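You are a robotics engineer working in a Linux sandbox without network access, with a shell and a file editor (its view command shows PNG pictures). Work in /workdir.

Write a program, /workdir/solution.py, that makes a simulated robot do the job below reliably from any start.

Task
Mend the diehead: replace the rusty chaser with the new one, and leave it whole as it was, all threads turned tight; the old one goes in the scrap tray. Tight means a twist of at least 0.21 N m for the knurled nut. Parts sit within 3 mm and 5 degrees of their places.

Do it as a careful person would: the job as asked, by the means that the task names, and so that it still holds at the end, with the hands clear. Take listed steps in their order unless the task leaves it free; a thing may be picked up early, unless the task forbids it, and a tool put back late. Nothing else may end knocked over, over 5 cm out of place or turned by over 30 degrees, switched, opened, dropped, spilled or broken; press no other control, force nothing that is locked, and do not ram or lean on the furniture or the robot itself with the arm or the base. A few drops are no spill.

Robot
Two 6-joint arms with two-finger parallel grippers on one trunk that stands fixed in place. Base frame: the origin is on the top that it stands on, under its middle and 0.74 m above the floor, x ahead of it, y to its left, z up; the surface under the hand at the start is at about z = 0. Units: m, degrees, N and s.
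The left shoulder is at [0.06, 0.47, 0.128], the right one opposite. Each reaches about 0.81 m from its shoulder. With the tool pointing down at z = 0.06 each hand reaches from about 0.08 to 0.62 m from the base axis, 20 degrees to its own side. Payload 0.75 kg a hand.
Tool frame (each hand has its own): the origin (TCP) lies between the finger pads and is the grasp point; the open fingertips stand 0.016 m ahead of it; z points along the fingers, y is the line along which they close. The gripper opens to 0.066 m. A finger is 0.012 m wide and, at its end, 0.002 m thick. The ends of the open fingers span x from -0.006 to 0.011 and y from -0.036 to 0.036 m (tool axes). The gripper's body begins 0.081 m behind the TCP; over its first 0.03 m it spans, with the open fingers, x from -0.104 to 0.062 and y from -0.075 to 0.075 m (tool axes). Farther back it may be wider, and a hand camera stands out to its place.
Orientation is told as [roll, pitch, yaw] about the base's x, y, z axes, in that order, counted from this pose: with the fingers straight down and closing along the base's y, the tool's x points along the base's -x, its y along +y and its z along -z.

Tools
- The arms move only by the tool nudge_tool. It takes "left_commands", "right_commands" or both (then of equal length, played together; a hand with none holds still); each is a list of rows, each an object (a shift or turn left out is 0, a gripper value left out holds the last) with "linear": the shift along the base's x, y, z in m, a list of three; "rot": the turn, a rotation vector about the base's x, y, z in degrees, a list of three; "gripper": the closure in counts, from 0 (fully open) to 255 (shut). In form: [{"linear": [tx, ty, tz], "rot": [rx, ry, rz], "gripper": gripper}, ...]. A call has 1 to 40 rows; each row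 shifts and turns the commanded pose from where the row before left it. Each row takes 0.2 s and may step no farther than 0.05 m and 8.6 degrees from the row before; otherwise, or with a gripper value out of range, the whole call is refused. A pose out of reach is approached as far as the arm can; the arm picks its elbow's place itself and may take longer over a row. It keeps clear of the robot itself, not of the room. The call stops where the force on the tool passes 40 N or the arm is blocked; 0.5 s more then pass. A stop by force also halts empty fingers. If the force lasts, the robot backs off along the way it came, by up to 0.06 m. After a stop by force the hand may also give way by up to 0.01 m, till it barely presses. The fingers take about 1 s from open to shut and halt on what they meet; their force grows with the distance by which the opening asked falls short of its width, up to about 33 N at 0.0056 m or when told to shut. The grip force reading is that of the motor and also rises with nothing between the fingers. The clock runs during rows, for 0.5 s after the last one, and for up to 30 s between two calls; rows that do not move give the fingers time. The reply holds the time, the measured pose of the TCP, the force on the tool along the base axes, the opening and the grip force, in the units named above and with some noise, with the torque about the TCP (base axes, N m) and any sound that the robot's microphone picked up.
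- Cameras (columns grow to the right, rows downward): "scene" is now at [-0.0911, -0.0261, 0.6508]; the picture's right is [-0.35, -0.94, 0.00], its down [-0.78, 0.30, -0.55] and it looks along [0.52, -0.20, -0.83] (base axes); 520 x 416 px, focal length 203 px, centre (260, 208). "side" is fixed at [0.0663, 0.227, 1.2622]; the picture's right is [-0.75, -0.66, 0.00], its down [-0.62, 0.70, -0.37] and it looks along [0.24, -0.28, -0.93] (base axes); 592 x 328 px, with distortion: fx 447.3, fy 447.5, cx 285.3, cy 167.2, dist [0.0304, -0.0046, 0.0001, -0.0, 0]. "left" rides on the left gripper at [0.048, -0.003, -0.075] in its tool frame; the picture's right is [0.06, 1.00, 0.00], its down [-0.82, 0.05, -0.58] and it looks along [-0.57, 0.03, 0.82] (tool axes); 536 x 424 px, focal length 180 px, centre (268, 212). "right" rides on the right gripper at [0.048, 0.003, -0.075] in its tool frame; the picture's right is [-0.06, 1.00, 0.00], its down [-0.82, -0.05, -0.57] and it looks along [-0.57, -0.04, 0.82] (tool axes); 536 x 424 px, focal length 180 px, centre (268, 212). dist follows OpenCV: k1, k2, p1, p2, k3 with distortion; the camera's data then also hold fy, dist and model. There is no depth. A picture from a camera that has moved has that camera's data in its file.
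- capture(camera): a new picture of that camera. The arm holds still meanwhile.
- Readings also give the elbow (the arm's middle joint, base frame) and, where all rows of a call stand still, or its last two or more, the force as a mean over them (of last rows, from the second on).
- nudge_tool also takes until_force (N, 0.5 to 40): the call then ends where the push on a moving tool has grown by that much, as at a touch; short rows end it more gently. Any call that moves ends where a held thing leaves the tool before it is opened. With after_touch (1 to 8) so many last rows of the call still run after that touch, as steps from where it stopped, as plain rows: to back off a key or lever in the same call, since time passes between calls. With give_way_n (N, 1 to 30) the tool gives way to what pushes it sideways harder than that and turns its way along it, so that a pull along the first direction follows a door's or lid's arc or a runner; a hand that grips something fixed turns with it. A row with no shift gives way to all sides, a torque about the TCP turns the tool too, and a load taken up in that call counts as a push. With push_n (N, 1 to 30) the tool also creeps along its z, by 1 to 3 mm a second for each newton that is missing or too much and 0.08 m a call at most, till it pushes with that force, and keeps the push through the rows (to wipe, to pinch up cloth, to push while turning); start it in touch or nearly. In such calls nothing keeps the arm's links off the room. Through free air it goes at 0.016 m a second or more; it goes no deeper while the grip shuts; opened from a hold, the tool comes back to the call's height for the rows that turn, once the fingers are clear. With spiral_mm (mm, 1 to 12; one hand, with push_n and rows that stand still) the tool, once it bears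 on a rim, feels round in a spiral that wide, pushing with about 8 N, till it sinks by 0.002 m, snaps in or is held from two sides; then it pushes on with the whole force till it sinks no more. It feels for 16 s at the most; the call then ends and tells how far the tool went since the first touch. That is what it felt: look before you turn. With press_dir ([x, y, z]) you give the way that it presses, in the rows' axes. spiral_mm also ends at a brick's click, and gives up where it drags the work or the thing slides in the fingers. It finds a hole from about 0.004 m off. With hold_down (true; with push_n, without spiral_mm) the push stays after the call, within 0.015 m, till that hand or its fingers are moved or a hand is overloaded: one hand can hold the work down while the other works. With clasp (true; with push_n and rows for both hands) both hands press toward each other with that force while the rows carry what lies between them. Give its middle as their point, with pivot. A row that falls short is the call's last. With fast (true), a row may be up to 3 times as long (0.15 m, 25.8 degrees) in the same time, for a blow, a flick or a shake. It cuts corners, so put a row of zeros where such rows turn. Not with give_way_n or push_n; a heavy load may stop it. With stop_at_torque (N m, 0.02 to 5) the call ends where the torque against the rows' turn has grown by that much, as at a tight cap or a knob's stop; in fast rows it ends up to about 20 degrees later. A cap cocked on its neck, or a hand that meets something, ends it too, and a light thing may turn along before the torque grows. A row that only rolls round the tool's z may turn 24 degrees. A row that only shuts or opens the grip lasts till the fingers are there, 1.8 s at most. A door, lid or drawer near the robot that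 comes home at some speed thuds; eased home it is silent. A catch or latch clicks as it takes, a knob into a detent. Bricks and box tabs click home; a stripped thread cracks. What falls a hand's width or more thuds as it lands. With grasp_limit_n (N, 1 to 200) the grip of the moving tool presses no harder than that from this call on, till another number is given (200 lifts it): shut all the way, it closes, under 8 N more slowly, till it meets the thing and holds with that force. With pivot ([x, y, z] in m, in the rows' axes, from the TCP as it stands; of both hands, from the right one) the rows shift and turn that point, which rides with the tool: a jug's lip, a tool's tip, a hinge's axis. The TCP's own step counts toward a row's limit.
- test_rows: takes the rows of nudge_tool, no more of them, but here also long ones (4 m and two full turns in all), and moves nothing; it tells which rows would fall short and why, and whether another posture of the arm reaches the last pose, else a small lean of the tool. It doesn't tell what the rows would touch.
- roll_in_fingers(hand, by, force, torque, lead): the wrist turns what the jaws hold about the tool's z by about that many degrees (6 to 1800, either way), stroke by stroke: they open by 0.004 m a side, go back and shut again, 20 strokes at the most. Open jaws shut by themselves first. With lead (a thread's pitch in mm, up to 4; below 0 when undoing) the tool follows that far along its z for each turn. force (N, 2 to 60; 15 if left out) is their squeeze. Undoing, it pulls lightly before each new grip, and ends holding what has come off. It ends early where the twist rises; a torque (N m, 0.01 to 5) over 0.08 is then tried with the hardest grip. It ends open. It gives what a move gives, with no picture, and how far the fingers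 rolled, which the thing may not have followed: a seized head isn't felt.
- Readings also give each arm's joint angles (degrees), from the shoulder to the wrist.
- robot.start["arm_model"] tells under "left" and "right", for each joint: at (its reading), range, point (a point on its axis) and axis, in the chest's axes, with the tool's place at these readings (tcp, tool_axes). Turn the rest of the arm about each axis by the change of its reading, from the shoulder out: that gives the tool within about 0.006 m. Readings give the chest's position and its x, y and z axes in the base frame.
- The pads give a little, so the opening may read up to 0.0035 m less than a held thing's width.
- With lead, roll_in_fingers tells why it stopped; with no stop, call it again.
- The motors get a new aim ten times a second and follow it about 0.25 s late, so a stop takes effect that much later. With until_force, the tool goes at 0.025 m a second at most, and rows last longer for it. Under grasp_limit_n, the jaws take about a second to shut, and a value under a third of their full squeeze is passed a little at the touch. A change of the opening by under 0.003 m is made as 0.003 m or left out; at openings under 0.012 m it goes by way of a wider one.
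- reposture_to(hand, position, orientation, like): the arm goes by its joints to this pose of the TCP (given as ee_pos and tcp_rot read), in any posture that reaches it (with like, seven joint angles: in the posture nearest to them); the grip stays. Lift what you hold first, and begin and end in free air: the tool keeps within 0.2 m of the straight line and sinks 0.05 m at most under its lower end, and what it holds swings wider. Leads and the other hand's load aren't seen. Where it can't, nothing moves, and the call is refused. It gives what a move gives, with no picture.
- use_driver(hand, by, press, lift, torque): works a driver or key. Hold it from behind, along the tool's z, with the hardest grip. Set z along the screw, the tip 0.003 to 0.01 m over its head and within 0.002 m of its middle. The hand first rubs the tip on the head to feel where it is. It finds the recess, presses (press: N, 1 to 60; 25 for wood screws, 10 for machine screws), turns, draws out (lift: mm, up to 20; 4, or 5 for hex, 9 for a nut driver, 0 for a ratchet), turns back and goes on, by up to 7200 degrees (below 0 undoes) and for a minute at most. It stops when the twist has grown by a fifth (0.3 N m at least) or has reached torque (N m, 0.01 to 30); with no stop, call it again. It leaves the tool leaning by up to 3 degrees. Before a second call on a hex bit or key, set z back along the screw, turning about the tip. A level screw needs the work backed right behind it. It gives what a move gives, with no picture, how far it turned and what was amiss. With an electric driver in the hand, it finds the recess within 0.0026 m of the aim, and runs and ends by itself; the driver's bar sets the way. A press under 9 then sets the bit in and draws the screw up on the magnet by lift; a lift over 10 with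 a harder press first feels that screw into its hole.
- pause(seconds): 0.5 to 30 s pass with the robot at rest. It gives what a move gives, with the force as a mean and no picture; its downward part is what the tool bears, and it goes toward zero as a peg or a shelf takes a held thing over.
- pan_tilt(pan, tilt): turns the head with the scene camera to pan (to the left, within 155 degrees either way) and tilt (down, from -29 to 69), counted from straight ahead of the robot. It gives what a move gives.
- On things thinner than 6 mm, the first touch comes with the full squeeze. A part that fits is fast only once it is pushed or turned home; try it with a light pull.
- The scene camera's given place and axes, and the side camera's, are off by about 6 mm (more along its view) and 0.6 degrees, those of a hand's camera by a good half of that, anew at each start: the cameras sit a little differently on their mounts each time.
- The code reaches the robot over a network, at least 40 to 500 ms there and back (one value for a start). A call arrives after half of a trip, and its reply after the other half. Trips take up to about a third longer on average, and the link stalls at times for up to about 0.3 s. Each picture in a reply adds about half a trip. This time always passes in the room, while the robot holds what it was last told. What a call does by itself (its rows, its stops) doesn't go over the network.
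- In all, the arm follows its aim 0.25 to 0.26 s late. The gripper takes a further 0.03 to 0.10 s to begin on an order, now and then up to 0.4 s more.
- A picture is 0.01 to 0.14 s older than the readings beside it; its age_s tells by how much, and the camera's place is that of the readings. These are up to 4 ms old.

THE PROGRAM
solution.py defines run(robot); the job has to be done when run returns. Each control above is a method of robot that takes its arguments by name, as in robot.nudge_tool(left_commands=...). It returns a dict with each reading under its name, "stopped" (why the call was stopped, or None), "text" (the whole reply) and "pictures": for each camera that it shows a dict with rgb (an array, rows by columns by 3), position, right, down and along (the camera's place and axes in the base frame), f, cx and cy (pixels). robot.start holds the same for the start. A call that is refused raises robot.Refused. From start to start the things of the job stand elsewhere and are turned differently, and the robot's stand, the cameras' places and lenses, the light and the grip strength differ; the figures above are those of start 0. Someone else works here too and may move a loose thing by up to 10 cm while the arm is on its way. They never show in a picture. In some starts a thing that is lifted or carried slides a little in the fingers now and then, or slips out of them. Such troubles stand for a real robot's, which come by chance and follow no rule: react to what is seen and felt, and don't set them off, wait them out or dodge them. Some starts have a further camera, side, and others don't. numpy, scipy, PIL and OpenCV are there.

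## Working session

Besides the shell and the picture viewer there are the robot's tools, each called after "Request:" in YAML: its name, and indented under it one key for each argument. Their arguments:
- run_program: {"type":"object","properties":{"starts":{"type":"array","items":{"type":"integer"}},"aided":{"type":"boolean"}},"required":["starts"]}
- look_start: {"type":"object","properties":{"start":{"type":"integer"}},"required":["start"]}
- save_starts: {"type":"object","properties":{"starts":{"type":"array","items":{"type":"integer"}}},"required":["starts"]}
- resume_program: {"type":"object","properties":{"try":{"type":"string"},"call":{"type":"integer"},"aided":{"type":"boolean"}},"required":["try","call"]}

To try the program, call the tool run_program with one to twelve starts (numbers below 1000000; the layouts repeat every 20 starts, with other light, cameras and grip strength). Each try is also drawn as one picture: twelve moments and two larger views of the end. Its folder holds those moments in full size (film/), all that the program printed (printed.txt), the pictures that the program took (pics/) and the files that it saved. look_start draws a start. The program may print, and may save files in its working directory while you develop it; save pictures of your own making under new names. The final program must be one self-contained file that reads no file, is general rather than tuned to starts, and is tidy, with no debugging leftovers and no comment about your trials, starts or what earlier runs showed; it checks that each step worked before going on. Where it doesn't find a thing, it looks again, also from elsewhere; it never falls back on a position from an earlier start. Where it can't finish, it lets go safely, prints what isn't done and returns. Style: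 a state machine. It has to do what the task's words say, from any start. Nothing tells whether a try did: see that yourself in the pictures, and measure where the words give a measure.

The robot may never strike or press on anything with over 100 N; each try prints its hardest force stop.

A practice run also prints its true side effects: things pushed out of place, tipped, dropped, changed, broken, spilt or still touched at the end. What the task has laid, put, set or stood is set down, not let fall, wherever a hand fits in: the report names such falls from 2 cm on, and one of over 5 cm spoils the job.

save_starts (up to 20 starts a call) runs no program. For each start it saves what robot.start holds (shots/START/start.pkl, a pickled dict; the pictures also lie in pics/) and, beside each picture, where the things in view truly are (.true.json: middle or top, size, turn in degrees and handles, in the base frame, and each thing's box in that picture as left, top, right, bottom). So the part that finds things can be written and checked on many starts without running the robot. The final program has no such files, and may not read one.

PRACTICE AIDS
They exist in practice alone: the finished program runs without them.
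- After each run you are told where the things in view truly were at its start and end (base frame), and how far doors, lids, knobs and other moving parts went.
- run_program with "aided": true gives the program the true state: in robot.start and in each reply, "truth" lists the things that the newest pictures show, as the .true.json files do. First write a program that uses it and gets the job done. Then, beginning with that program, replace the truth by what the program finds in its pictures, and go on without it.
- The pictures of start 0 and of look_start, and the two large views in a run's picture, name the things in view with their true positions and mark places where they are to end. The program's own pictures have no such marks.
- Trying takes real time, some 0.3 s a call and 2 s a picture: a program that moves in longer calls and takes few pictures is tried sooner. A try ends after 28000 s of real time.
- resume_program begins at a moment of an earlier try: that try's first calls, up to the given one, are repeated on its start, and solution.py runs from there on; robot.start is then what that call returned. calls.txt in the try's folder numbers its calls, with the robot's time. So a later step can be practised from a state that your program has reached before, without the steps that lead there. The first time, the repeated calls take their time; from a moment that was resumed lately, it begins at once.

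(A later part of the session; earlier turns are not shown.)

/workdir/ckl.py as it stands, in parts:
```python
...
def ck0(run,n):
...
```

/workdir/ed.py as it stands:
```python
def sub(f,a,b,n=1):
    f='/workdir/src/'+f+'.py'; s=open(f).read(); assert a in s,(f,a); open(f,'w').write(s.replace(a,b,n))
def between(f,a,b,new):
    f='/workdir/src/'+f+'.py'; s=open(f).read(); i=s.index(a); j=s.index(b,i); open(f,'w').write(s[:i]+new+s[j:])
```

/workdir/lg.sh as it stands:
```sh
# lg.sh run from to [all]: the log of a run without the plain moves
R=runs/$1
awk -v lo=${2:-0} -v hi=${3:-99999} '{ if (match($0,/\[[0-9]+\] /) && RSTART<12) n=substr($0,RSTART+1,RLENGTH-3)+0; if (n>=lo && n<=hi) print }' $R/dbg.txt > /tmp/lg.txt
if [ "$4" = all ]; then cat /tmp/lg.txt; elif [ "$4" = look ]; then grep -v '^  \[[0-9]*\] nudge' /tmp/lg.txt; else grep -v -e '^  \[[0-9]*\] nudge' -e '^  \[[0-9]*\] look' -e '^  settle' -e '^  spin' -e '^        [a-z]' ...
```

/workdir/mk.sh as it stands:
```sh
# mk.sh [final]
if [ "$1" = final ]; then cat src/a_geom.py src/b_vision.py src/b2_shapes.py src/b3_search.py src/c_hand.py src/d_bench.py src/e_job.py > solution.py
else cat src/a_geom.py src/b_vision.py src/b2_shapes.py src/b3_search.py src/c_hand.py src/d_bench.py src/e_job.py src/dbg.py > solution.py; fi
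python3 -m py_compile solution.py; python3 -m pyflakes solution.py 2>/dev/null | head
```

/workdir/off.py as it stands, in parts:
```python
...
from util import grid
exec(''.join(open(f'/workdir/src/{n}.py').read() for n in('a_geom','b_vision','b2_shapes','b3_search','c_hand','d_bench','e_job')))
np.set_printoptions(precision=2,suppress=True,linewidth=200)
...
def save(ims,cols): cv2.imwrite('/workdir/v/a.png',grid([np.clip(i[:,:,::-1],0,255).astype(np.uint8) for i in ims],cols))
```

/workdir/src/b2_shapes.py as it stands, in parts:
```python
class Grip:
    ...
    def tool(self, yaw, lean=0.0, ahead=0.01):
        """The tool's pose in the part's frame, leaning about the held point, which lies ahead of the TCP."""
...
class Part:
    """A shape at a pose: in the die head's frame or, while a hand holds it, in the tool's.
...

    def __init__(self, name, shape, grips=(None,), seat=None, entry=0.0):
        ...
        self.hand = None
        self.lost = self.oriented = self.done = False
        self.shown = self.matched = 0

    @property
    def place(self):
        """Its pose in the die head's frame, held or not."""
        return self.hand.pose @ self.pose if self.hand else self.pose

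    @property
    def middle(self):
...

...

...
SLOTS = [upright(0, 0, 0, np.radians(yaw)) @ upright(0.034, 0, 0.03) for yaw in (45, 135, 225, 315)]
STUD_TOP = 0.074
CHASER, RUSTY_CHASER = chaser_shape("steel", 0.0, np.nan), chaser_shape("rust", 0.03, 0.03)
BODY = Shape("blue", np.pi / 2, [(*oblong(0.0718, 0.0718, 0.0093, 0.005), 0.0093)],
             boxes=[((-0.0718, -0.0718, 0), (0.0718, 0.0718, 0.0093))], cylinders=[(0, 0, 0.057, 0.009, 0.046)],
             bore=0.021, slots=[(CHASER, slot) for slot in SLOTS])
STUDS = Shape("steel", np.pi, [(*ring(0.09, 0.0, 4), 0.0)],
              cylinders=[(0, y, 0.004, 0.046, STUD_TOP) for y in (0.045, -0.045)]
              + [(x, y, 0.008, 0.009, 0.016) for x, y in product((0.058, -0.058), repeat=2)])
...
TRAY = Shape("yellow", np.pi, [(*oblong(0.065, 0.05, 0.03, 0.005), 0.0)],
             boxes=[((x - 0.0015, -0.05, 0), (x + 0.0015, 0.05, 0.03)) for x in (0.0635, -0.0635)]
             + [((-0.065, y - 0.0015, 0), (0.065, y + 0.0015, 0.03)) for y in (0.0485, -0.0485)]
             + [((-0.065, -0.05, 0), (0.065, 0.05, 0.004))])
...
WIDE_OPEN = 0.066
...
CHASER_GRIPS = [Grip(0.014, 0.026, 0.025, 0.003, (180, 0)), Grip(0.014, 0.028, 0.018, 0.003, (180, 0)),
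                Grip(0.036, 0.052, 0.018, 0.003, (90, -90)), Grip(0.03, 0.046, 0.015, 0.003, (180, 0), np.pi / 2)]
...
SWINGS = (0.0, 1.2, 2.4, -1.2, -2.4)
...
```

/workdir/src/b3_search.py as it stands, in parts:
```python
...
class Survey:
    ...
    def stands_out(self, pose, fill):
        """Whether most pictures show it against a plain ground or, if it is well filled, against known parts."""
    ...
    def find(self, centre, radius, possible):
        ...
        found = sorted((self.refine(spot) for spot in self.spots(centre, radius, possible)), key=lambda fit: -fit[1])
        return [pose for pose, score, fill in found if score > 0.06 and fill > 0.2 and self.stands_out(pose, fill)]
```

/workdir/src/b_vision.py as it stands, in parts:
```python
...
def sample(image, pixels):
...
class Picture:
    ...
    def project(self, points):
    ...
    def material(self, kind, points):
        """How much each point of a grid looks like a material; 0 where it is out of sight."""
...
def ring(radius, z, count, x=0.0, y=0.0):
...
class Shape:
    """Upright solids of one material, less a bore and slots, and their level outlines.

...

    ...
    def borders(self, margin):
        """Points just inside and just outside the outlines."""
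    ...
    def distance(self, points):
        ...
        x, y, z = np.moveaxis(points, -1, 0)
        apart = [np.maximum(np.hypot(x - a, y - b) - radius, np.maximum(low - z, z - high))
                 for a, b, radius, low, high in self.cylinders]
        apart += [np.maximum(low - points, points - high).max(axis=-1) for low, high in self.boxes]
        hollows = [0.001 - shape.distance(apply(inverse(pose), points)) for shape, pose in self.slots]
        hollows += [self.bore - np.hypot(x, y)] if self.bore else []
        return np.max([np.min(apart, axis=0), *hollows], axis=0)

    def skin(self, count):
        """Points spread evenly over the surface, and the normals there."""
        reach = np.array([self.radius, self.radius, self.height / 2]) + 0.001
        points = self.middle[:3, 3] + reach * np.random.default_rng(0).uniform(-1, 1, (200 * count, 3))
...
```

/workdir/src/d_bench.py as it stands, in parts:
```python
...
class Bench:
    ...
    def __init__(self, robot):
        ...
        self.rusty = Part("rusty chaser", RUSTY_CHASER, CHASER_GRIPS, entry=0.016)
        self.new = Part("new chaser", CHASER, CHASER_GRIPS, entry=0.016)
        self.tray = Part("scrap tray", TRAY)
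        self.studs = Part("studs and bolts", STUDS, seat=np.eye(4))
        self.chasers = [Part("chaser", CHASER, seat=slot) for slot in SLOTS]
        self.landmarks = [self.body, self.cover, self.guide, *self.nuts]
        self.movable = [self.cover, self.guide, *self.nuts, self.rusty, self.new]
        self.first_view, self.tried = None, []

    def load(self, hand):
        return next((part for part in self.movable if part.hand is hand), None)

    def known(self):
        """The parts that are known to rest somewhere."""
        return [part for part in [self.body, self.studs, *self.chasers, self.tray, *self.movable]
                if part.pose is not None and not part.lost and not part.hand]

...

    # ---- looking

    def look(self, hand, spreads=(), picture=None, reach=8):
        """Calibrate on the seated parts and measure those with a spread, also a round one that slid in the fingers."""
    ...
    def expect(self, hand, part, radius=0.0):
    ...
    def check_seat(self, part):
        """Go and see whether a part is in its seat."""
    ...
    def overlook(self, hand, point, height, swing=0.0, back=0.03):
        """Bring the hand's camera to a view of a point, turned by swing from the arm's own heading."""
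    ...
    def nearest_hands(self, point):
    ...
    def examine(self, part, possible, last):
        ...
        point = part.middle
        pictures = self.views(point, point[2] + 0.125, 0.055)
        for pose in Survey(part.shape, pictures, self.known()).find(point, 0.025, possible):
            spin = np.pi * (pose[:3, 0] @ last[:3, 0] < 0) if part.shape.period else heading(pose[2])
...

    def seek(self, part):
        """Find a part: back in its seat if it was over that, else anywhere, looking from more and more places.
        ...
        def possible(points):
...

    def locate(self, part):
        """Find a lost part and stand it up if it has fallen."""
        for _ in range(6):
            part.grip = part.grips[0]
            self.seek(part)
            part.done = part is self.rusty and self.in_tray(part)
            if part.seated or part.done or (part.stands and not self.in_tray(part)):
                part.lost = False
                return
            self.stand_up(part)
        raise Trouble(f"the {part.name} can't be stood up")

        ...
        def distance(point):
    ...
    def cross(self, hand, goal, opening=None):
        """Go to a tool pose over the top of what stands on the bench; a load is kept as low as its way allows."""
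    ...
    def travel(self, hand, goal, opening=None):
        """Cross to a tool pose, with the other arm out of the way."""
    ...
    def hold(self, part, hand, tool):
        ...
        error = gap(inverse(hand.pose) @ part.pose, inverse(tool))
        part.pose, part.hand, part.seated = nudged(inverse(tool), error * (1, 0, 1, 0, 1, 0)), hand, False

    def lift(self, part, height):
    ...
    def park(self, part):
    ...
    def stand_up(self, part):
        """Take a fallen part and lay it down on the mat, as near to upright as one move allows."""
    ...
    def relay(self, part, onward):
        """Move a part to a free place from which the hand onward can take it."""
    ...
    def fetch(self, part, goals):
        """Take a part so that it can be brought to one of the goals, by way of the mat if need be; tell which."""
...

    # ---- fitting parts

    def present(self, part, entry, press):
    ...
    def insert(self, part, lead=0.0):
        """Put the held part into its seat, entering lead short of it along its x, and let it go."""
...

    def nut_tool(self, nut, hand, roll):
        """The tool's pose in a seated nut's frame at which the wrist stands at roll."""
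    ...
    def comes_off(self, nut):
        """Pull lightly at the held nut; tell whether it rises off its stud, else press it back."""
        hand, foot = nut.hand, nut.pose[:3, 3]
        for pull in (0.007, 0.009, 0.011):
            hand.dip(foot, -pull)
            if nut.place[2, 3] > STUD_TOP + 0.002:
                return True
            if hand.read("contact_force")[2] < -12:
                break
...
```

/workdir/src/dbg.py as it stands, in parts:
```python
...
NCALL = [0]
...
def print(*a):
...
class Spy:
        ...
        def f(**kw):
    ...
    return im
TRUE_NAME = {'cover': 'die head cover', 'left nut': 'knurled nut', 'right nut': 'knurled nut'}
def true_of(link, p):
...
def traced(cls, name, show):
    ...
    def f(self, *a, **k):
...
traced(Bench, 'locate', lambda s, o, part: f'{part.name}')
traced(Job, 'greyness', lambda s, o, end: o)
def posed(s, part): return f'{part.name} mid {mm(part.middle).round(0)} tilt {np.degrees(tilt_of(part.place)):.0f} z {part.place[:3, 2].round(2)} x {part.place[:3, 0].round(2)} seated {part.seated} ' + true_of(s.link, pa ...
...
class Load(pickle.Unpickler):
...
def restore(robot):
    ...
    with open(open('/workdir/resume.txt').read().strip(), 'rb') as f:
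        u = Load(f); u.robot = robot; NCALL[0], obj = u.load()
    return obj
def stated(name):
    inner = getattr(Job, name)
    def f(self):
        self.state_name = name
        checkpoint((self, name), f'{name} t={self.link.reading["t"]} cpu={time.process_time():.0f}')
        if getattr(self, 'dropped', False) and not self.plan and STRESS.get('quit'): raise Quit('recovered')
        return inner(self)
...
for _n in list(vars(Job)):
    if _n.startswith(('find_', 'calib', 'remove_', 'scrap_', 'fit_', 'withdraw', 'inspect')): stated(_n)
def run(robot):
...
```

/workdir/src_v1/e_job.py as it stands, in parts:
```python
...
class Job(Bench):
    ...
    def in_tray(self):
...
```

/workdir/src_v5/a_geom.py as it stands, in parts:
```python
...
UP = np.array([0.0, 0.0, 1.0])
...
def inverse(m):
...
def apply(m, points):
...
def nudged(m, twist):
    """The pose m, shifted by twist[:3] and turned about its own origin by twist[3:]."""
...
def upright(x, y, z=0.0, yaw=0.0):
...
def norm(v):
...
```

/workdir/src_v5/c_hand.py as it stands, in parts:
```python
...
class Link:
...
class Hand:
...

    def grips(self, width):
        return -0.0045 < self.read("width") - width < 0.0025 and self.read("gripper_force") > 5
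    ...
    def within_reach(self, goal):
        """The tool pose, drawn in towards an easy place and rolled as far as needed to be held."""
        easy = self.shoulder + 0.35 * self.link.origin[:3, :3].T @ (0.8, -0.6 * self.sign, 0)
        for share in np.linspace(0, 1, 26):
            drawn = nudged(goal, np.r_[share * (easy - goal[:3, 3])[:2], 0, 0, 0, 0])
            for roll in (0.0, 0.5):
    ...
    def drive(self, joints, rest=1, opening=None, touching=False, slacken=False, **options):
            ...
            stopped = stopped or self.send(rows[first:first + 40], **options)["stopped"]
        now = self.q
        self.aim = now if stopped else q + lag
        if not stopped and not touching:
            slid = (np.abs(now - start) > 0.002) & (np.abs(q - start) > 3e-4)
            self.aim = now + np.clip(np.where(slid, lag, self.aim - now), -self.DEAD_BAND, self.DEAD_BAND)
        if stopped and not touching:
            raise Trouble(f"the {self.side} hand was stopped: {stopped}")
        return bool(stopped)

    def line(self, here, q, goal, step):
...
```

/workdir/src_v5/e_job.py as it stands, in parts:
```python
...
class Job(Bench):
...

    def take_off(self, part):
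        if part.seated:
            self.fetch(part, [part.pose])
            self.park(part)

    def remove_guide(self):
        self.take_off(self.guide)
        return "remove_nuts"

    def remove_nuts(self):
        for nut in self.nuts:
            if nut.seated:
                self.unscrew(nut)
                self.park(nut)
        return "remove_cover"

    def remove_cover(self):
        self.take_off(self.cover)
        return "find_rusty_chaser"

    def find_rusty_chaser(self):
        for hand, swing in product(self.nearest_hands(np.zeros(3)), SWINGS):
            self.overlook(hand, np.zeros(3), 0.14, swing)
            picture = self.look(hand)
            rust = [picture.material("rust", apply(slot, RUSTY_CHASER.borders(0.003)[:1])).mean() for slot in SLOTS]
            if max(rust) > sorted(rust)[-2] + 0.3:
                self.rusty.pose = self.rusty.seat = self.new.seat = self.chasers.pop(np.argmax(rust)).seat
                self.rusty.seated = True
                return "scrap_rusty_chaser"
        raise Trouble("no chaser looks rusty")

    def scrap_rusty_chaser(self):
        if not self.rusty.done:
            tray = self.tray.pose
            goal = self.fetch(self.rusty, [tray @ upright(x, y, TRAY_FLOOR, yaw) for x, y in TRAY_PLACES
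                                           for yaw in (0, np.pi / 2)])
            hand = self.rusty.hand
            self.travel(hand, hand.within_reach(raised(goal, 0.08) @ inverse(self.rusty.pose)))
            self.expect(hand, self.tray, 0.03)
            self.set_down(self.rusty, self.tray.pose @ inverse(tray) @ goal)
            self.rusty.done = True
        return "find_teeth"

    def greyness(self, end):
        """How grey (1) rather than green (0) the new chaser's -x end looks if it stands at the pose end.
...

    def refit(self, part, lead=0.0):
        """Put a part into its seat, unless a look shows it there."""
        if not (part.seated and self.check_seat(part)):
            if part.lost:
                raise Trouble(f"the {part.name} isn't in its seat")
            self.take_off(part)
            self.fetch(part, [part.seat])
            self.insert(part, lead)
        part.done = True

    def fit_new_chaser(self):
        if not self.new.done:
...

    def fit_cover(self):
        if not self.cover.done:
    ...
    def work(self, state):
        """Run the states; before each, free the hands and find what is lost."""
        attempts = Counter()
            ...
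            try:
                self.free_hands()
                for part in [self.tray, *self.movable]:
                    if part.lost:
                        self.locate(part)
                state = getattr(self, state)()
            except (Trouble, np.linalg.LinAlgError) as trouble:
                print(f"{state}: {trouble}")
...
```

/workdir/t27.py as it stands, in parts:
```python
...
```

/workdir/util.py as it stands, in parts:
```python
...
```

```bash
cd /workdir && cat > /tmp/e.py <<'EOF'
import sys; sys.path.insert(0,'/workdir')
from ed import *
sub('c_hand','''        now = self.q
        self.aim = now if stopped else q + lag
        if not stopped and not touching:
            slid = (np.abs(now - start) > 0.002) & (np.abs(q - start) > 3e-4)
            self.aim = now + np.clip(np.where(slid, lag, self.aim - now), -self.DEAD_BAND, self.DEAD_BAND)
        if stopped and not touching:
            raise Trouble(f"the {self.side} hand was stopped: {stopped}")
        return bool(stopped)
''','''        now = self.q
        self.aim = now if stopped else q + lag
        if not touching and (stopped or abs(self.support) > 15):
            raise Trouble(f"the {self.side} hand was stopped: {stopped or 'it has met something'}")
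        if not touching and self.support < 6:
            slid = (np.abs(now - start) > 0.002) & (np.abs(q - start) > 3e-4)
            self.aim = now + np.clip(np.where(slid, lag, self.aim - now), -self.DEAD_BAND, self.DEAD_BAND)
        return bool(stopped)
''')
sub('c_hand','''    def grips(self, width):''','''    @property
    def support(self):
        """The upward force on the tool."""
        return self.read("contact_force")[2]

    def grips(self, width):''')
sub('c_hand','''        """The tool pose, drawn in towards an easy place and rolled as far as needed to be held."""''','''        """The tool pose, drawn in towards an easy place, righted and rolled as far as needed to be held."""''')
sub('c_hand','''nudged(goal, np.r_[share * (easy - goal[:3, 3])[:2], 0, 0, 0, 0])''','''nudged(goal, share * np.r_[(easy - goal[:3, 3])[:2], 0, np.cross(UP, goal[:3, 2])])''')
sub('d_bench','''        hand, foot = nut.hand, nut.pose[:3, 3]
        for pull in (0.007, 0.009, 0.011):
            hand.dip(foot, -pull)
            if nut.place[2, 3] > STUD_TOP + 0.002:
                return True
            if hand.read("contact_force")[2] < -12:''','''        hand, foot, height = nut.hand, nut.pose[:3, 3], max(nut.place[2, 3], STUD_TOP)
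        for pull in (0.007, 0.009, 0.011):
            hand.dip(foot, -pull)
            if nut.place[2, 3] > height + 0.002:
                return True
            if hand.support < -12:''')
EOF
python3 /tmp/e.py; W=230 sh lg.sh 042_start325 160 330 | head -40; ls runs/042_start325/pics | head -20
```

```text
  * [160] sight left nut True 36/40 | err [ 0.  0. -0.] Tyaw -173.0 Ttilt 0
  * [168] sight left nut True 37/40 | err [ 0.  0. -0.] Tyaw 111.0 Ttilt 0
  * [173] dip [-0.8 44.  78. ][-0.3  0.2][0.4, 0.3, -3.0]
  STOP [174] stopped in row 4 (left hand): the held thing left the tool; the commanded pose is now the measured one [0.3, -0.2, -2.6] [-0.04, -0.07, 0.0]
!! [174] remove_nuts: the left hand was stopped: stopped in row 4 (left hand): the held thing left the tool; the commanded pose is now the measured one
CK 176 lost left nut
!! [176] LOST left nut last [-0. 42.] [([0.0, 45.0, 93.0], 111.0, 0), ([0.0, -45.0, 86.0], -90.0, 0)]
  * [179] sits left nut False
  * [189] survey steel cpu 50.4 n=2 [-2. -0. 24.] t164 s0.12 f0.45 o1.0; [-112.  214.   12.] t76 s-0.02 f-0.09 o0.2; [ -1. -32. 122.] t62 s-0.24 f-0.28 o1.0; [-1. -1. 24.] t161 s0.13 f0.47 o1.0; [  3. -74.  57.] t144 s-0.08 f-0.57
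  * [199] survey steel cpu 11.2 n=0 [-3.  1. 21.] t27 s0.02 f0.12 o1.0;
  * [199] examine False left nut mid [-1. -1. 24.] tilt 161 z [-0.33  0.   -0.94] x [-0.47 -0.87  0.17] seated False | err [-2. -3. -6.] Tyaw -56.0 Ttilt 180
  * [210] survey steel cpu 23.1 n=3 [ -82. -281.   20.] t1 s0.20 f0.38 o0.4; [  58. -272.   20.] t0 s0.18 f0.41 o0.8; [ -54. -247.   45.] t30 s0.02 f0.06 o0.8; [  58. -267.   41.] t79 s0.14 f0.39 o0.8; [ 132. -288.   13.] t76 s0.0
  * [220] survey steel cpu 15.5 n=0 [  61. -292.   20.] t179 s0.47 f0.69 o0.4; [  60. -292.   20.] t179 s0.49 f0.70 o0.4; [  61. -291.   20.] t179 s0.48 f0.69 o0.4; [  61. -290.   20.] t179 s0.48 f0.70 o0.4;
  * [220] examine False left nut mid [  58. -267.   41.] tilt 79 z [-0.43  0.88  0.2 ] x [-0.87 -0.35 -0.34] seated False | err [  58. -222.  -45.] Tyaw -90.0 Ttilt 0
  * [230] survey steel cpu 7.3 n=1 [ -10. -293.   20.] t179 s0.57 f0.66 o1.0; [ -59. -283.   20.] t0 s0.05 f0.09 o1.0;
  * [230] examine True left nut mid [ -10. -293.   20.] tilt 179 z [ 0.01 -0.   -1.  ] x [ 0.99 -0.13  0.01] seated False | err [ -10. -248.  -66.] Tyaw -90.0 Ttilt 0
  * [230] seek left nut mid [ -10. -293.   20.] tilt 179 z [ 0.01 -0.   -1.  ] x [ 0.99 -0.13  0.01] seated False | err [ -10. -248.  -66.] Tyaw -90.0 Ttilt 0
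  * [232] plan_rescue right grip 2 slant 54 -> place [-131. -190.   15.] tilt 90 slant 36
!! [239] remove_nuts: the fingers didn't close on the left nut
CK 241 lost left nut
!! [241] LOST left nut last [ -10. -293.] [([1.0, 2.0, 30.0], -56.0, 180), ([0.0, -45.0, 86.0], -90.0, 0)]
  * [252] survey steel cpu 19.0 n=5 [ -12. -295.   20.] t179 s0.43 f0.77 o1.0; [ -13. -294.   20.] t179 s0.44 f0.78 o1.0; [  56. -293.   20.] t0 s0.41 f0.56 o0.8; [ 136. -292.   20.] t180 s0.11 f0.26 o1.0; [ -94. -306.   12.] t76 
  * [262] survey steel cpu 14.9 n=4 [ -11. -294.   20.] t179 s0.63 f0.72 o1.0; [ -13. -292.   20.] t179 s0.65 f0.73 o1.0; [ -15. -293.   20.] t180 s0.66 f0.73 o1.0; [ -12. -293.   20.] t179 s0.66 f0.75 o1.0;
  * [262] examine True left nut mid [ -12. -293.   20.] tilt 179 z [ 0.01  0.02 -1.  ] x [0.61 0.79 0.02] seated False | err [ -12. -248.  -66.] Tyaw -90.0 Ttilt 0
  * [262] seek left nut mid [ -12. -293.   20.] tilt 179 z [ 0.01  0.02 -1.  ] x [0.61 0.79 0.02] seated False | err [ -12. -248.  -66.] Tyaw -90.0 Ttilt 0
  * [264] plan_rescue right grip 2 slant 35 -> place [-131. -190.   15.] tilt 90 slant 54
!! [271] remove_nuts: the fingers didn't close on the left nut
CK 273 lost left nut
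!! [273] LOST left nut last [ -13. -293.] [([1.0, 2.0, 30.0], -56.0, 180), ([0.0, -45.0, 86.0], -90.0, 0)]
  * [284] survey steel cpu 17.7 n=5 [ -10. -293.   20.] t179 s0.44 f0.77 o1.0; [ -12. -293.   20.] t179 s0.44 f0.78 o1.0; [ 136. -296.   12.] t76 s0.11 f0.30 o1.0; [  56. -294.   20.] t0 s0.39 f0.55 o0.8; [ -88. -307.   12.] t76 s
  * [294] survey steel cpu 15.2 n=4 [ -12. -294.   20.] t179 s0.63 f0.74 o1.0; [ -15. -294.   20.] t179 s0.64 f0.73 o1.0; [ -13. -294.   20.] t180 s0.65 f0.73 o1.0; [ -13. -292.   20.] t180 s0.67 f0.74 o1.0;
  * [294] examine True left nut mid [ -13. -292.   20.] tilt 180 z [-0.  0. -1.] x [-0.72  0.7   0.  ] seated False | err [ -13. -248.  -66.] Tyaw -90.0 Ttilt 0
  * [294] seek left nut mid [ -13. -292.   20.] tilt 180 z [-0.  0. -1.] x [-0.72  0.7   0.  ] seated False | err [ -13. -248.  -66.] Tyaw -90.0 Ttilt 0
  * [296] plan_rescue right grip 2 slant 54 -> place [-131. -190.   15.] tilt 90 slant 36
!! [296] remove_nuts: the right hand can't get near [-0.012 -0.29   0.16 ]
CK 296 lost left nut
!! [296] LOST left nut last [ -13. -293.] [([1.0, 2.0, 30.0], -56.0, 180), ([0.0, -45.0, 86.0], -90.0, 0)]
  * [306] survey steel cpu 18.6 n=5 [ -13. -294.   20.] t179 s0.43 f0.77 o1.0; [ -12. -294.   20.] t179 s0.44 f0.77 o1.0; [ -89. -307.   13.] t76 s0.39 f0.67 o0.8; [ 135. -293.   12.] t76 s0.10 f0.29 o1.0; [  56. -293.   20.] t1 s
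  * [316] survey steel cpu 14.5 n=4 [ -13. -293.   20.] t178 s0.62 f0.73 o1.0; [ -13. -293.   20.] t179 s0.63 f0.73 o1.0; [ -16. -293.   20.] t178 s0.63 f0.72 o1.0; [ -14. -294.   20.] t179 s0.66 f0.74 o1.0;
  * [316] examine True left nut mid [ -14. -294.   20.] tilt 179 z [ 0.   -0.01 -1.  ] x [ 0.01 -1.    0.01] seated False | err [ -14. -249.  -66.] Tyaw -90.0 Ttilt 0
000_left.json
000_left.png
000_right.json
000_right.png
000_scene.json
000_scene.png
000_side.json
000_side.png
005_scene.json
005_scene.png
006_scene.json
006_scene.png
008_left.json
008_left.png
011_left.json
011_left.png
014_left.json
014_left.png
016_left.json
016_left.png
```

```bash
cd /workdir && cat > t41.py <<'EOF'
from ckl import *
job=ck0('042_start325',176)
p=job.first_view
im=np.clip(p.rgb,0,255).astype(np.uint8).copy()
im=cv2.resize(im,None,fx=2,fy=2,interpolation=cv2.INTER_CUBIC)
for pt in [(-.013,-.293,.012)]:
    u=p.project(np.array(pt)); print(u); cv2.circle(im,tuple((u*2).astype(int)),14,(255,0,255),1)
    pts=np.array(pt)[None,None]
    print(np.mean([p.material('steel', pts * (1, 1, 0) + offset) for radius in (0.006, 0.015) for offset in ring(radius, 0.012, 8)[0]]))
Image.fromarray(im).save('/workdir/v/a.png')
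EOF
python3 t41.py
```

```text
[340.64 200.72]
0.9157549
```

View /workdir/v/a.png

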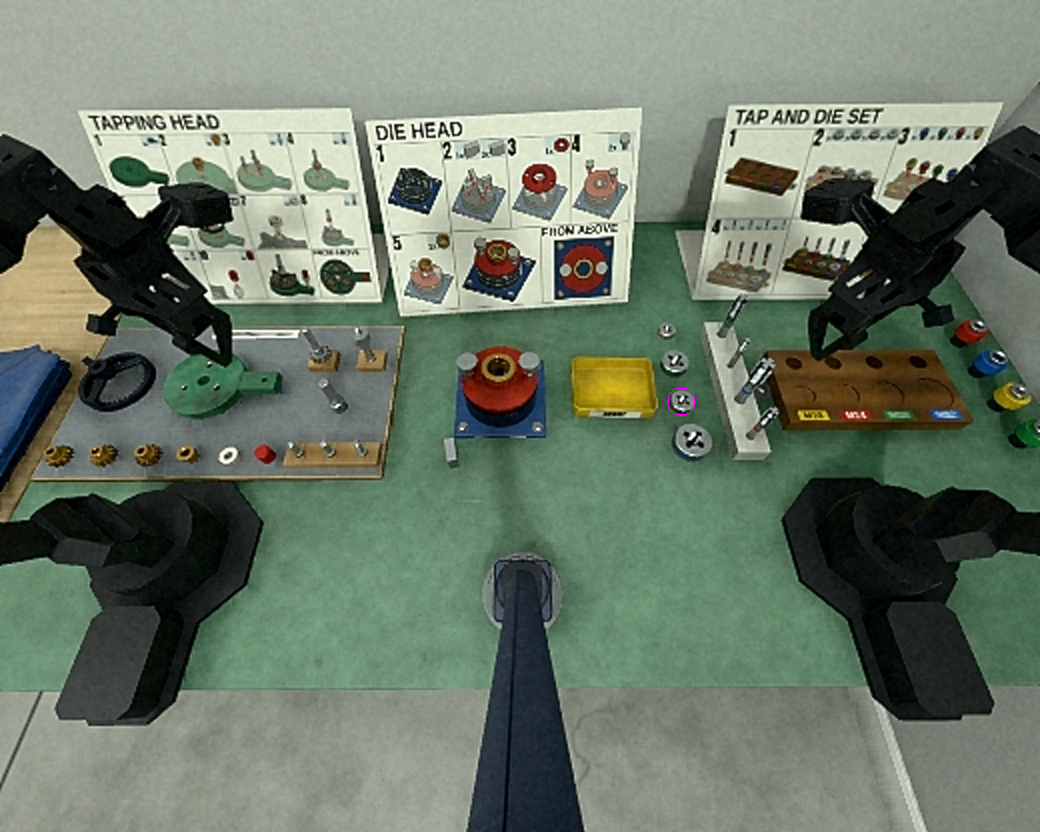

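```bash
cd /workdir && cat > /tmp/e.py <<'EOF'
import sys; sys.path.insert(0,'/workdir')
from ed import *
sub('b3_search','''        return [pose for pose, score, fill in found if score > 0.06 and fill > 0.2 and self.stands_out(pose, fill)]''',
'''        return [pose for pose, score, fill in found if score > 0.06 and fill > 0.2 and self.stands_out(pose, fill)
                and possible((pose @ self.shape.middle)[None, None, :3, 3]).all()]''')
EOF
python3 /tmp/e.py; cat off.py | head -40; python3 - <<'EOF'
import os,sys
sys.path.insert(0,'/workdir')
from t27 import *
ns=sorted(int(f[:4]) for f in os.listdir('/workdir/runs/042_start325/dbg') if f.endswith('pkl'))
print([n for n in ns if 100<n<205])
a=cr('042_start325',[181,183,185,187,189],(0,0,.05),r=35,s=3)
b=cr('042_start325',[191,193,195,197,199],(0,0,.05),r=35,s=3)
ns=sorted(int(f[:4]) for f in os.listdir('/workdir/runs/042_start324/dbg') if f.endswith('pkl'))
c=cr('042_start324',[762,764,766,768,770],(0,0,.05),r=35,s=3)
save(a+b+c,5)
EOF
```

```text
import pickle,glob,sys
from util import grid
exec(''.join(open(f'/workdir/src/{n}.py').read() for n in('a_geom','b_vision','b2_shapes','b3_search','c_hand','d_bench','e_job')))
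np.set_printoptions(precision=2,suppress=True,linewidth=200)
SH={'die head':BODY,'cover':COVER,'pipe guide':GUIDE,'left nut':NUT,'right nut':NUT,'rusty chaser':RUSTY_CHASER,'new chaser':CHASER,'scrap tray':TRAY}
def load(run,n):
    f=n if isinstance(n,str) else f'/workdir/runs/{run}/dbg/{n:04d}.pkl'
    d=pickle.load(open(f,'rb'))
    p=Picture.__new__(Picture); p.rgb=cv2.imdecode(d['png'],1).astype(np.float32); p.f=d['f']; p.centre=d['centre']; p.pose=d['pose']; p.read_pose=d['read_pose']
    p.covered=np.zeros(p.rgb.shape[:2],bool); p.covered=Fingers(d['width']).shadow(p,d['tool'])
    d['places']={a[0]:(d['tool']@b if a[3] else b) for a,b in zip(d['parts'],d['postparts'])}
    return p,d
def save(ims,cols): cv2.imwrite('/workdir/v/a.png',grid([np.clip(i[:,:,::-1],0,255).astype(np.uint8) for i in ims],cols))
[101, 112, 123, 134, 144, 152, 160, 168, 179, 181, 183, 185, 187, 189, 191, 193, 195, 197, 199, 202, 204]
```

View /workdir/v/a.png

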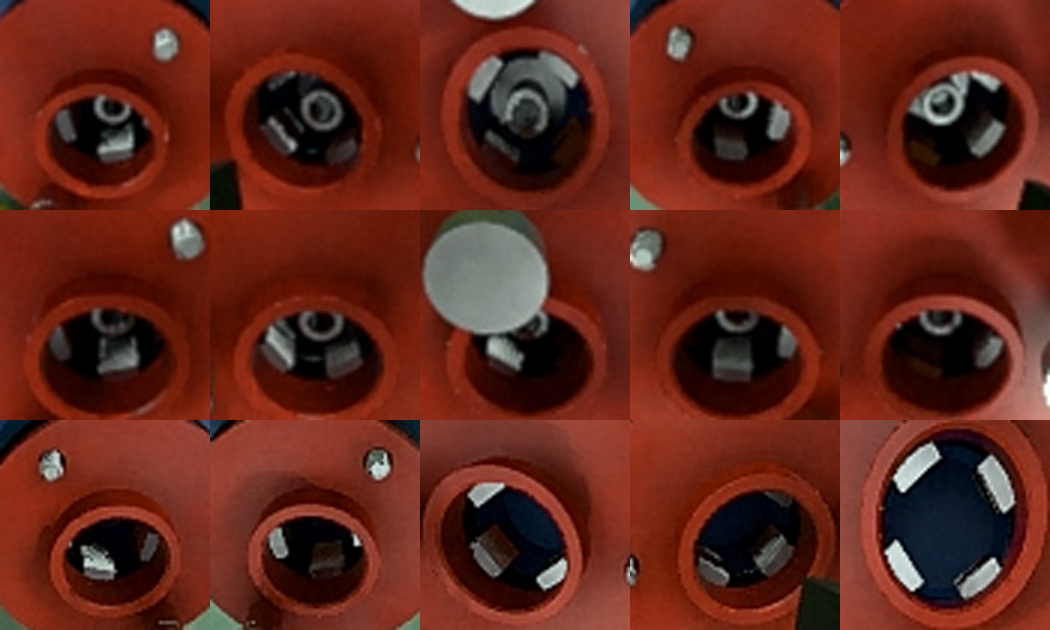

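```bash
cd /workdir && rm -rf src_v6 && cp -r src src_v6 && cat > /tmp/e.py <<'EOF'
import sys; sys.path.insert(0,'/workdir')
from ed import *
sub('b_vision','''        apart = [np.maximum(np.hypot(x - a, y - b) - radius, np.maximum(low - z, z - high))
                 for a, b, radius, low, high in self.cylinders]
        apart += [np.maximum(low - points, points - high).max(axis=-1) for low, high in self.boxes]
        hollows = [0.001 - shape.distance(apply(inverse(pose), points)) for shape, pose in self.slots]
        hollows += [self.bore - np.hypot(x, y)] if self.bore else []
        return np.max([np.min(apart, axis=0), *hollows], axis=0)
''','''        hollows = [0.001 - shape.distance(apply(inverse(pose), points)) for shape, pose in self.slots]
        hollows += [self.bore - np.hypot(x, y)] if self.bore else []
        apart = [np.max([np.hypot(x - a, y - b) - radius, low - z, z - high, *hollows], axis=0)
                 for a, b, radius, low, high in self.cylinders]
        apart += [np.maximum(low - points, points - high).max(axis=-1) for low, high in self.boxes]
        return np.min(apart, axis=0)
''')
sub('b_vision','"""Upright solids of one material, less a bore and slots, and their level outlines.','"""Boxes and upright cylinders (less a bore and slots) of one material, and their level outlines.')
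sub('b2_shapes','''        self.lost = self.oriented = self.done = False
''','''        self.lost = self.sunk = self.oriented = self.done = False
''')
sub('b2_shapes','''    @property
    def near_seat(self):''','''    @property
    def in_bore(self):
        """Whether it is in the die head's bore, or right over it and small enough to fall in."""
        return self.shape.radius < BODY.bore and norm(self.middle[:2]) < 0.015

    @property
    def near_seat(self):''')
between('d_bench','''        self.new = Part("new chaser"''','''    def load(self, hand):''','''        self.new = Part("new chaser", CHASER, CHASER_GRIPS, entry=0.016)
        self.chasers = [Part("old chaser", CHASER, CHASER_GRIPS, slot, 0.016) for slot in SLOTS] + [self.new]
        for chaser in self.chasers:
            chaser.oriented = chaser.done = chaser.seated
        self.tray = Part("scrap tray", TRAY)
        self.studs = Part("studs and bolts", STUDS, seat=np.eye(4))
        self.landmarks = [self.body, self.cover, self.guide, *self.nuts]
        self.first_view, self.tried = None, []

    @property
    def movable(self):
        return [self.cover, self.guide, *self.nuts, self.rusty, *self.chasers]

''')
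sub('d_bench','[self.body, self.studs, *self.chasers, self.tray, *self.movable]','[self.body, self.studs, self.tray, *self.movable]')
sub('d_bench','''    # ---- looking
''','''    def shut_in(self, part):
        """Whether a part has fallen deeper into the bore than the cover or the chasers let the fingers reach."""
        level = 0.082 if self.cover.seated else 0.045 * any(other.seated for other in [self.rusty, *self.chasers])
        return part.sunk and part.middle[2] < level

    # ---- looking
''')
sub('d_bench','''        pictures = self.views(point, point[2] + 0.125, 0.055)
''','''        pictures = self.views(point, point[2] + 0.125, 0.0 if part.in_bore else 0.055)
''')
between('d_bench','''    def locate(self, part):''','''            self.stand_up(part)''','''    def locate(self, part):
        """Find a lost part and, unless it is shut in, stand it up if it has fallen."""
        for _ in range(6):
            part.grip = part.grips[0]
            self.seek(part)
            part.done = part is self.rusty and self.in_tray(part)
            part.lost = not (part.seated or part.done or (part.stands and not self.in_tray(part)))
            part.sunk = part.in_bore
            if not part.lost or self.shut_in(part):
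                return
''')
sub('d_bench','''        part.pose, part.hand, part.seated = nudged(inverse(tool), error * (1, 0, 1, 0, 1, 0)), hand, False
''','''        part.pose, part.hand = nudged(inverse(tool), error * (1, 0, 1, 0, 1, 0)), hand
        part.seated = part.done = False
''')
between('e_job','''    def remove_cover(self):''','''    def scrap_rusty_chaser(self):''','''    def remove_cover(self):
        self.take_off(self.cover)
        return "find_rusty_chaser" if self.rusty.pose is None else "clear_bore"

    def find_rusty_chaser(self):
        for hand, swing in product(self.nearest_hands(np.zeros(3)), SWINGS):
            self.overlook(hand, np.zeros(3), 0.14, swing)
            picture = self.look(hand)
            rust = [picture.material("rust", apply(slot, RUSTY_CHASER.borders(0.003)[:1])).mean() for slot in SLOTS]
            if max(rust) > sorted(rust)[-2] + 0.3:
                self.rusty.pose = self.rusty.seat = self.new.seat = self.chasers.pop(np.argmax(rust)).seat
                self.rusty.seated = True
                return "clear_bore"
        raise Trouble("no chaser looks rusty")

    def clear_bore(self):
        """Take out all chasers if a part has fallen in between them."""
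        if any(self.shut_in(part) for part in self.movable):
            for chaser in [self.rusty, *self.chasers]:
                self.take_off(chaser)
        return "scrap_rusty_chaser"

''')
between('e_job','''        return "find_teeth"

    def greyness''','''    def refit(self, part, lead=0.0):''','''        return "fit_chasers"

''')
between('e_job','''    def fit_new_chaser(self):''','''    def fit_cover(self):''','''    def fit_chasers(self):
        for chaser in self.chasers:
            if not chaser.oriented:
                self.take_off(chaser)
                self.find_teeth(chaser)
            if not chaser.done:
                self.refit(chaser, lead=0.0015)
        return "fit_cover"

''')
between('e_job','''    def take_off(self, part):''','''    def remove_guide(self):''','')
between('e_job','''    def refit(self, part, lead=0.0):''','''    def fit_chasers(self):''','')
sub('d_bench','''    # ---- fitting parts
''','''    def take_off(self, part):
        if part.seated:
            self.fetch(part, [part.pose])
            self.park(part)

    # ---- fitting parts

    def greyness(self, chaser, end):
        """How grey (1) rather than green (0) a chaser's -x end looks if it stands at the pose end.

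        The plain end mirrors the mat, the teeth mirror the room. An end that is out of sight gives 0.5.
        """
        views = [(hand, end @ upright(0, 0, 0, swing) @ pointing_down(-0.045, 0, 0.105))
                 for swing in (0.0, 0.5, -0.5) for hand in self.nearest_hands(end[:3, 3])]
        for hand, view in views:
            if hand.strain(view) < np.inf:
                self.travel(hand, view, WIDE_OPEN)
                before = chaser.pose
                self.expect(hand, chaser, 0.02)
                y, z = np.meshgrid(np.linspace(-0.004, 0.004, 9), np.linspace(0.01, 0.026, 12))
                face = apply(chaser.pose @ inverse(before) @ end, np.dstack([np.full_like(y, -0.018), y, z]))
                picture = hand.capture()
                red, green, _ = sample(picture.rgb, picture.project(face)).mean(axis=(0, 1))
                return float(ramp(red / (green + 1), 0.68, 0.92))
        return 0.5

    def find_teeth(self, chaser):
        """See which end of a standing chaser has the teeth, moving it to another place if that can't be told."""
        for _ in range(3):
            grey = [self.greyness(chaser, chaser.pose @ upright(0, 0, 0, yaw)) for yaw in (0, np.pi)]
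            if max(grey) - min(grey) > 0.3:
                chaser.pose, chaser.oriented = chaser.pose @ upright(0, 0, 0, np.pi * np.argmax(grey)), True
                return
            self.relay(chaser, self.nearest_hands(chaser.seat[:3, 3])[0])
        raise Trouble(f"the {chaser.name}'s teeth can't be made out")
''')
sub('d_bench','''    def nut_tool(self, nut, hand, roll):''','''    def refit(self, part, lead=0.0):
        """Put a part into its seat, unless a look shows it there."""
        if not (part.seated and self.check_seat(part)):
            if part.lost:
                raise Trouble(f"the {part.name} isn't in its seat")
            self.take_off(part)
            self.fetch(part, [part.seat])
            self.insert(part, lead)
        part.done = True

    def nut_tool(self, nut, hand, roll):''')
sub('dbg',"traced(Job, 'greyness', lambda s, o, end: o)","traced(Bench, 'greyness', lambda s, o, chaser, end: o)")
sub('dbg',"'withdraw', 'inspect')","'withdraw', 'inspect', 'clear_')")
EOF
python3 /tmp/e.py; sh mk.sh; awk 'length>120' src/[a-e]_*.py src/b[23]*.py; cat src/e_job.py | sed -n 35,125p; cat t38.py
```

```text
                self.overlook(hand, np.zeros(3), height, swing)
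                self.look(hand, reach=12)
            if not (self.cover.recognised and self.body.recognised):
                raise Trouble(f"the {hand.side} camera doesn't recognise the die head")
        self.new.lost = self.tray.lost = True
        return "remove_guide"

    def remove_guide(self):
        self.take_off(self.guide)
        return "remove_nuts"

    def remove_nuts(self):
        for nut in self.nuts:
            if nut.seated:
                self.unscrew(nut)
                self.park(nut)
        return "remove_cover"

    def remove_cover(self):
        self.take_off(self.cover)
        return "find_rusty_chaser" if self.rusty.pose is None else "clear_bore"

    def find_rusty_chaser(self):
        for hand, swing in product(self.nearest_hands(np.zeros(3)), SWINGS):
            self.overlook(hand, np.zeros(3), 0.14, swing)
            picture = self.look(hand)
            rust = [picture.material("rust", apply(slot, RUSTY_CHASER.borders(0.003)[:1])).mean() for slot in SLOTS]
            if max(rust) > sorted(rust)[-2] + 0.3:
                self.rusty.pose = self.rusty.seat = self.new.seat = self.chasers.pop(np.argmax(rust)).seat
                self.rusty.seated = True
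                return "clear_bore"
        raise Trouble("no chaser looks rusty")

    def clear_bore(self):
        """Take out all chasers if a part has fallen in between them."""
        if any(self.shut_in(part) for part in self.movable):
            for chaser in [self.rusty, *self.chasers]:
                self.take_off(chaser)
        return "scrap_rusty_chaser"

    def scrap_rusty_chaser(self):
        if not self.rusty.done:
            tray = self.tray.pose
            goal = self.fetch(self.rusty, [tray @ upright(x, y, TRAY_FLOOR, yaw) for x, y in TRAY_PLACES
                                           for yaw in (0, np.pi / 2)])
            hand = self.rusty.hand
            self.travel(hand, hand.within_reach(raised(goal, 0.08) @ inverse(self.rusty.pose)))
            self.expect(hand, self.tray, 0.03)
            self.set_down(self.rusty, self.tray.pose @ inverse(tray) @ goal)
            self.rusty.done = True
        return "fit_chasers"

    def fit_chasers(self):
        for chaser in self.chasers:
            if not chaser.oriented:
                self.take_off(chaser)
                self.find_teeth(chaser)
            if not chaser.done:
                self.refit(chaser, lead=0.0015)
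        return "fit_cover"

    def fit_cover(self):
        if not self.cover.done:
            self.refit(self.cover)
        return "fit_nuts"

    def fit_nuts(self):
        for nut in self.nuts:
            if nut.done:
                continue
            if nut.seated:
                self.unscrew(nut)
            else:
                self.fetch(nut, [nut.seat @ upright(0, 0, 0, yaw) for yaw in (0, np.pi)])
            hand = self.start_thread(nut)
            self.screw_down(nut, hand)
            if not self.sits(hand, nut):
                raise Trouble(f"the {nut.name} is tight before it is down")
            nut.done = True
        return "fit_guide"

    def fit_guide(self):
        self.refit(self.guide)
        return "inspect"

    def inspect(self):
        """Look once more at all that is in sight, and go back for what isn't right."""
        for part in [self.guide, *self.nuts]:
            part.done = self.check_seat(part) or self.check_seat(part)
        hand = self.nearest_hands(self.tray.middle)[0]
        self.overlook(hand, self.tray.middle, 0.15)
from t30 import *
def f(a):
    run,lo,hi,c,rad=a
    P=pics(run,lo,hi); S=Survey(RUSTY_CHASER,P,base); t=time.time()
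    F=sorted([S.refine(s) for s in S.spots(c,rad,lambda p:p[...,0]<9)],key=lambda f:-f[1])
    out=f'{lo} n={len(P)} {time.time()-t:.0f}s'
    for pose,sc,fill in F: out+='\n   %.2f fill %.2f off %.1f '%(sc,fill,np.mean([p.sets_off(RUSTY_CHASER,pose,c[...,1]>0) for p,c in S.views]))+str(((pose@CHASER.middle)[:3,3]*1000).round())+'tilt %.0f'%np.degrees(np.arccos(pose[2,2]))+str(pose[:3,2])+str(pose[:3,0])
    return out
if __name__=='__main__':
    for o in Pool(2).imap(f,[('040_start311',317,326,(-.024,.022),.2),('040_start311',379,388,(-.016,.024),.025),('040_start311',400,410,(-.016,.024),.025)]): print(o)
```

```bash
cd /workdir && cat > /tmp/e.py <<'EOF'
import sys; sys.path.insert(0,'/workdir')
from ed import *
sub('e_job','''                self.free_hands()
                for part in [self.tray, *self.movable]:
                    if part.lost:
                        self.locate(part)
''','''                self.free_hands()
                for part in [self.tray, *self.movable]:
                    if part.lost and not self.shut_in(part):
                        self.locate(part)
                        state = "remove_guide" if self.shut_in(part) else state
''')
sub('e_job','''        """Run the states; before each, free the hands and find what is lost."""''','''        """Run the states; before each, free the hands and find what is lost, taking the head apart if it is inside."""''')
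sub('dbg','''        u = Load(f); u.robot = robot; NCALL[0], obj = u.load()
''','''        u = Load(f); u.robot = robot; NCALL[0], obj = u.load()
    job = obj[0]
    if 'movable' in vars(job):
        del vars(job)['movable']
        for c in job.chasers: c.name, c.grips, c.grip, c.entry, c.oriented, c.done = 'old chaser', CHASER_GRIPS, CHASER_GRIPS[0], 0.016, True, True
        job.chasers.append(job.new)
        for p in [job.tray, *job.movable]: p.sunk = False
''')
EOF
python3 /tmp/e.py; sh mk.sh; awk 'length>120' src/[a-e]_*.py src/b[23]*.py; sed -n 1,30p t30.py; python3 -c "
import json;d=json.load(open('/workdir/shots/1/pics/000_scene.true.json'));print([t['name'] for t in (d if isinstance(d,list) else d['things'])])" ; python3 - <<'EOF'
import pickle
d=pickle.load(open('/workdir/runs/042_start324/dbg/0762.pkl','rb')); print([t['name'] for t in d['truth']])
EOF
```

```text
from off import *
import time
from multiprocessing import Pool
base=[Part('b',BODY,seat=np.eye(4)),Part('s',STUDS,seat=np.eye(4))]+[Part('c',CHASER,seat=SLOTS[k]) for k in (0,2,3)]
def pics(run,lo,hi): return [load(run,n)[0] for n in range(lo,hi+1) if glob.glob(f'/workdir/runs/{run}/dbg/{n:04d}.pkl')]
def show(P,shape,poses,pt,r=40,s=5):
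    ims=[]
    for p in P:
        c=p.project(np.array(pt)).astype(int)
        cl=p.clues(shape,base)[...,0]
        for src in (p.rgb,np.dstack([np.clip(-cl,0,1),np.clip(cl,0,1),cl==0])*255):
            pad=cv2.copyMakeBorder(np.float32(src),r,r,r,r,0); im=cv2.resize(pad[c[1]:c[1]+2*r,c[0]:c[0]+2*r],None,fx=s,fy=s,interpolation=cv2.INTER_NEAREST)
            for pose,col in zip(poses,[(255,0,255),(0,255,255)]):
                h=cv2.convexHull(np.round((p.project(apply(pose,np.vstack(shape.corners)))-c+r+.5)*s-.5).astype(np.int32)); cv2.polylines(im,[h],True,col,1)
            ims.append(im)
    return ims[::2]+ims[1::2]
def fr(mid,z,x):
    z=np.array(z)/norm(z); x=np.array(x)-np.dot(x,z)*z; x/=norm(x)
    return frame(np.c_[x,np.cross(z,x),z],np.array(mid)/1000)@inverse(CHASER.middle)
if __name__=='__main__':
    P=pics('037_start6',442,451)
    a=fr((-20,33,53),(-.31,.95,0),(-.95,-.31,0)); b=fr((-22,33,60),(-.28,.75,-.6),(-.92,-.4,-.07))
    save(show(P,RUSTY_CHASER,[a,b],(-.02,.033,.053),r=36,s=4),5)
['chaser', 'chaser', 'new chaser', 'die head cover', 'pipe guide', 'knurled nut', 'knurled nut', 'scrap tray', 'stop rod', 'planet pin', 'taper shank', 'planet pin', 'sun gear spindle', 'planet pin', 'scrap tray', 'rod buffer']
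['chaser', 'chaser', 'new chaser', 'chaser', 'die head cover', 'pipe guide', 'knurled nut', 'knurled nut', 'rusty chaser', 'scrap tray', 'planet pin', 'rod buffer', 'planet pin', 'taper shank', 'scrap tray', 'thrust collar']
```

```bash
cd /workdir && python3 - <<'EOF'
from ed import *
sub('dbg',"TRUE_NAME = {","TRUE_NAME = {'old chaser': 'chaser', ")
EOF
sh mk.sh; echo /workdir/runs/042_start325/ck/0176.pkl > resume.txt; sed -n 174,179p runs/042_start325/calls.txt | cut -c1-150
```

```text
174 429.4 s nudge_tool
175 430.3 s nudge_tool
176 431.7 s nudge_tool
177 432.7 s nudge_tool
178 437.4 s nudge_tool
179 437.5 s capture
```

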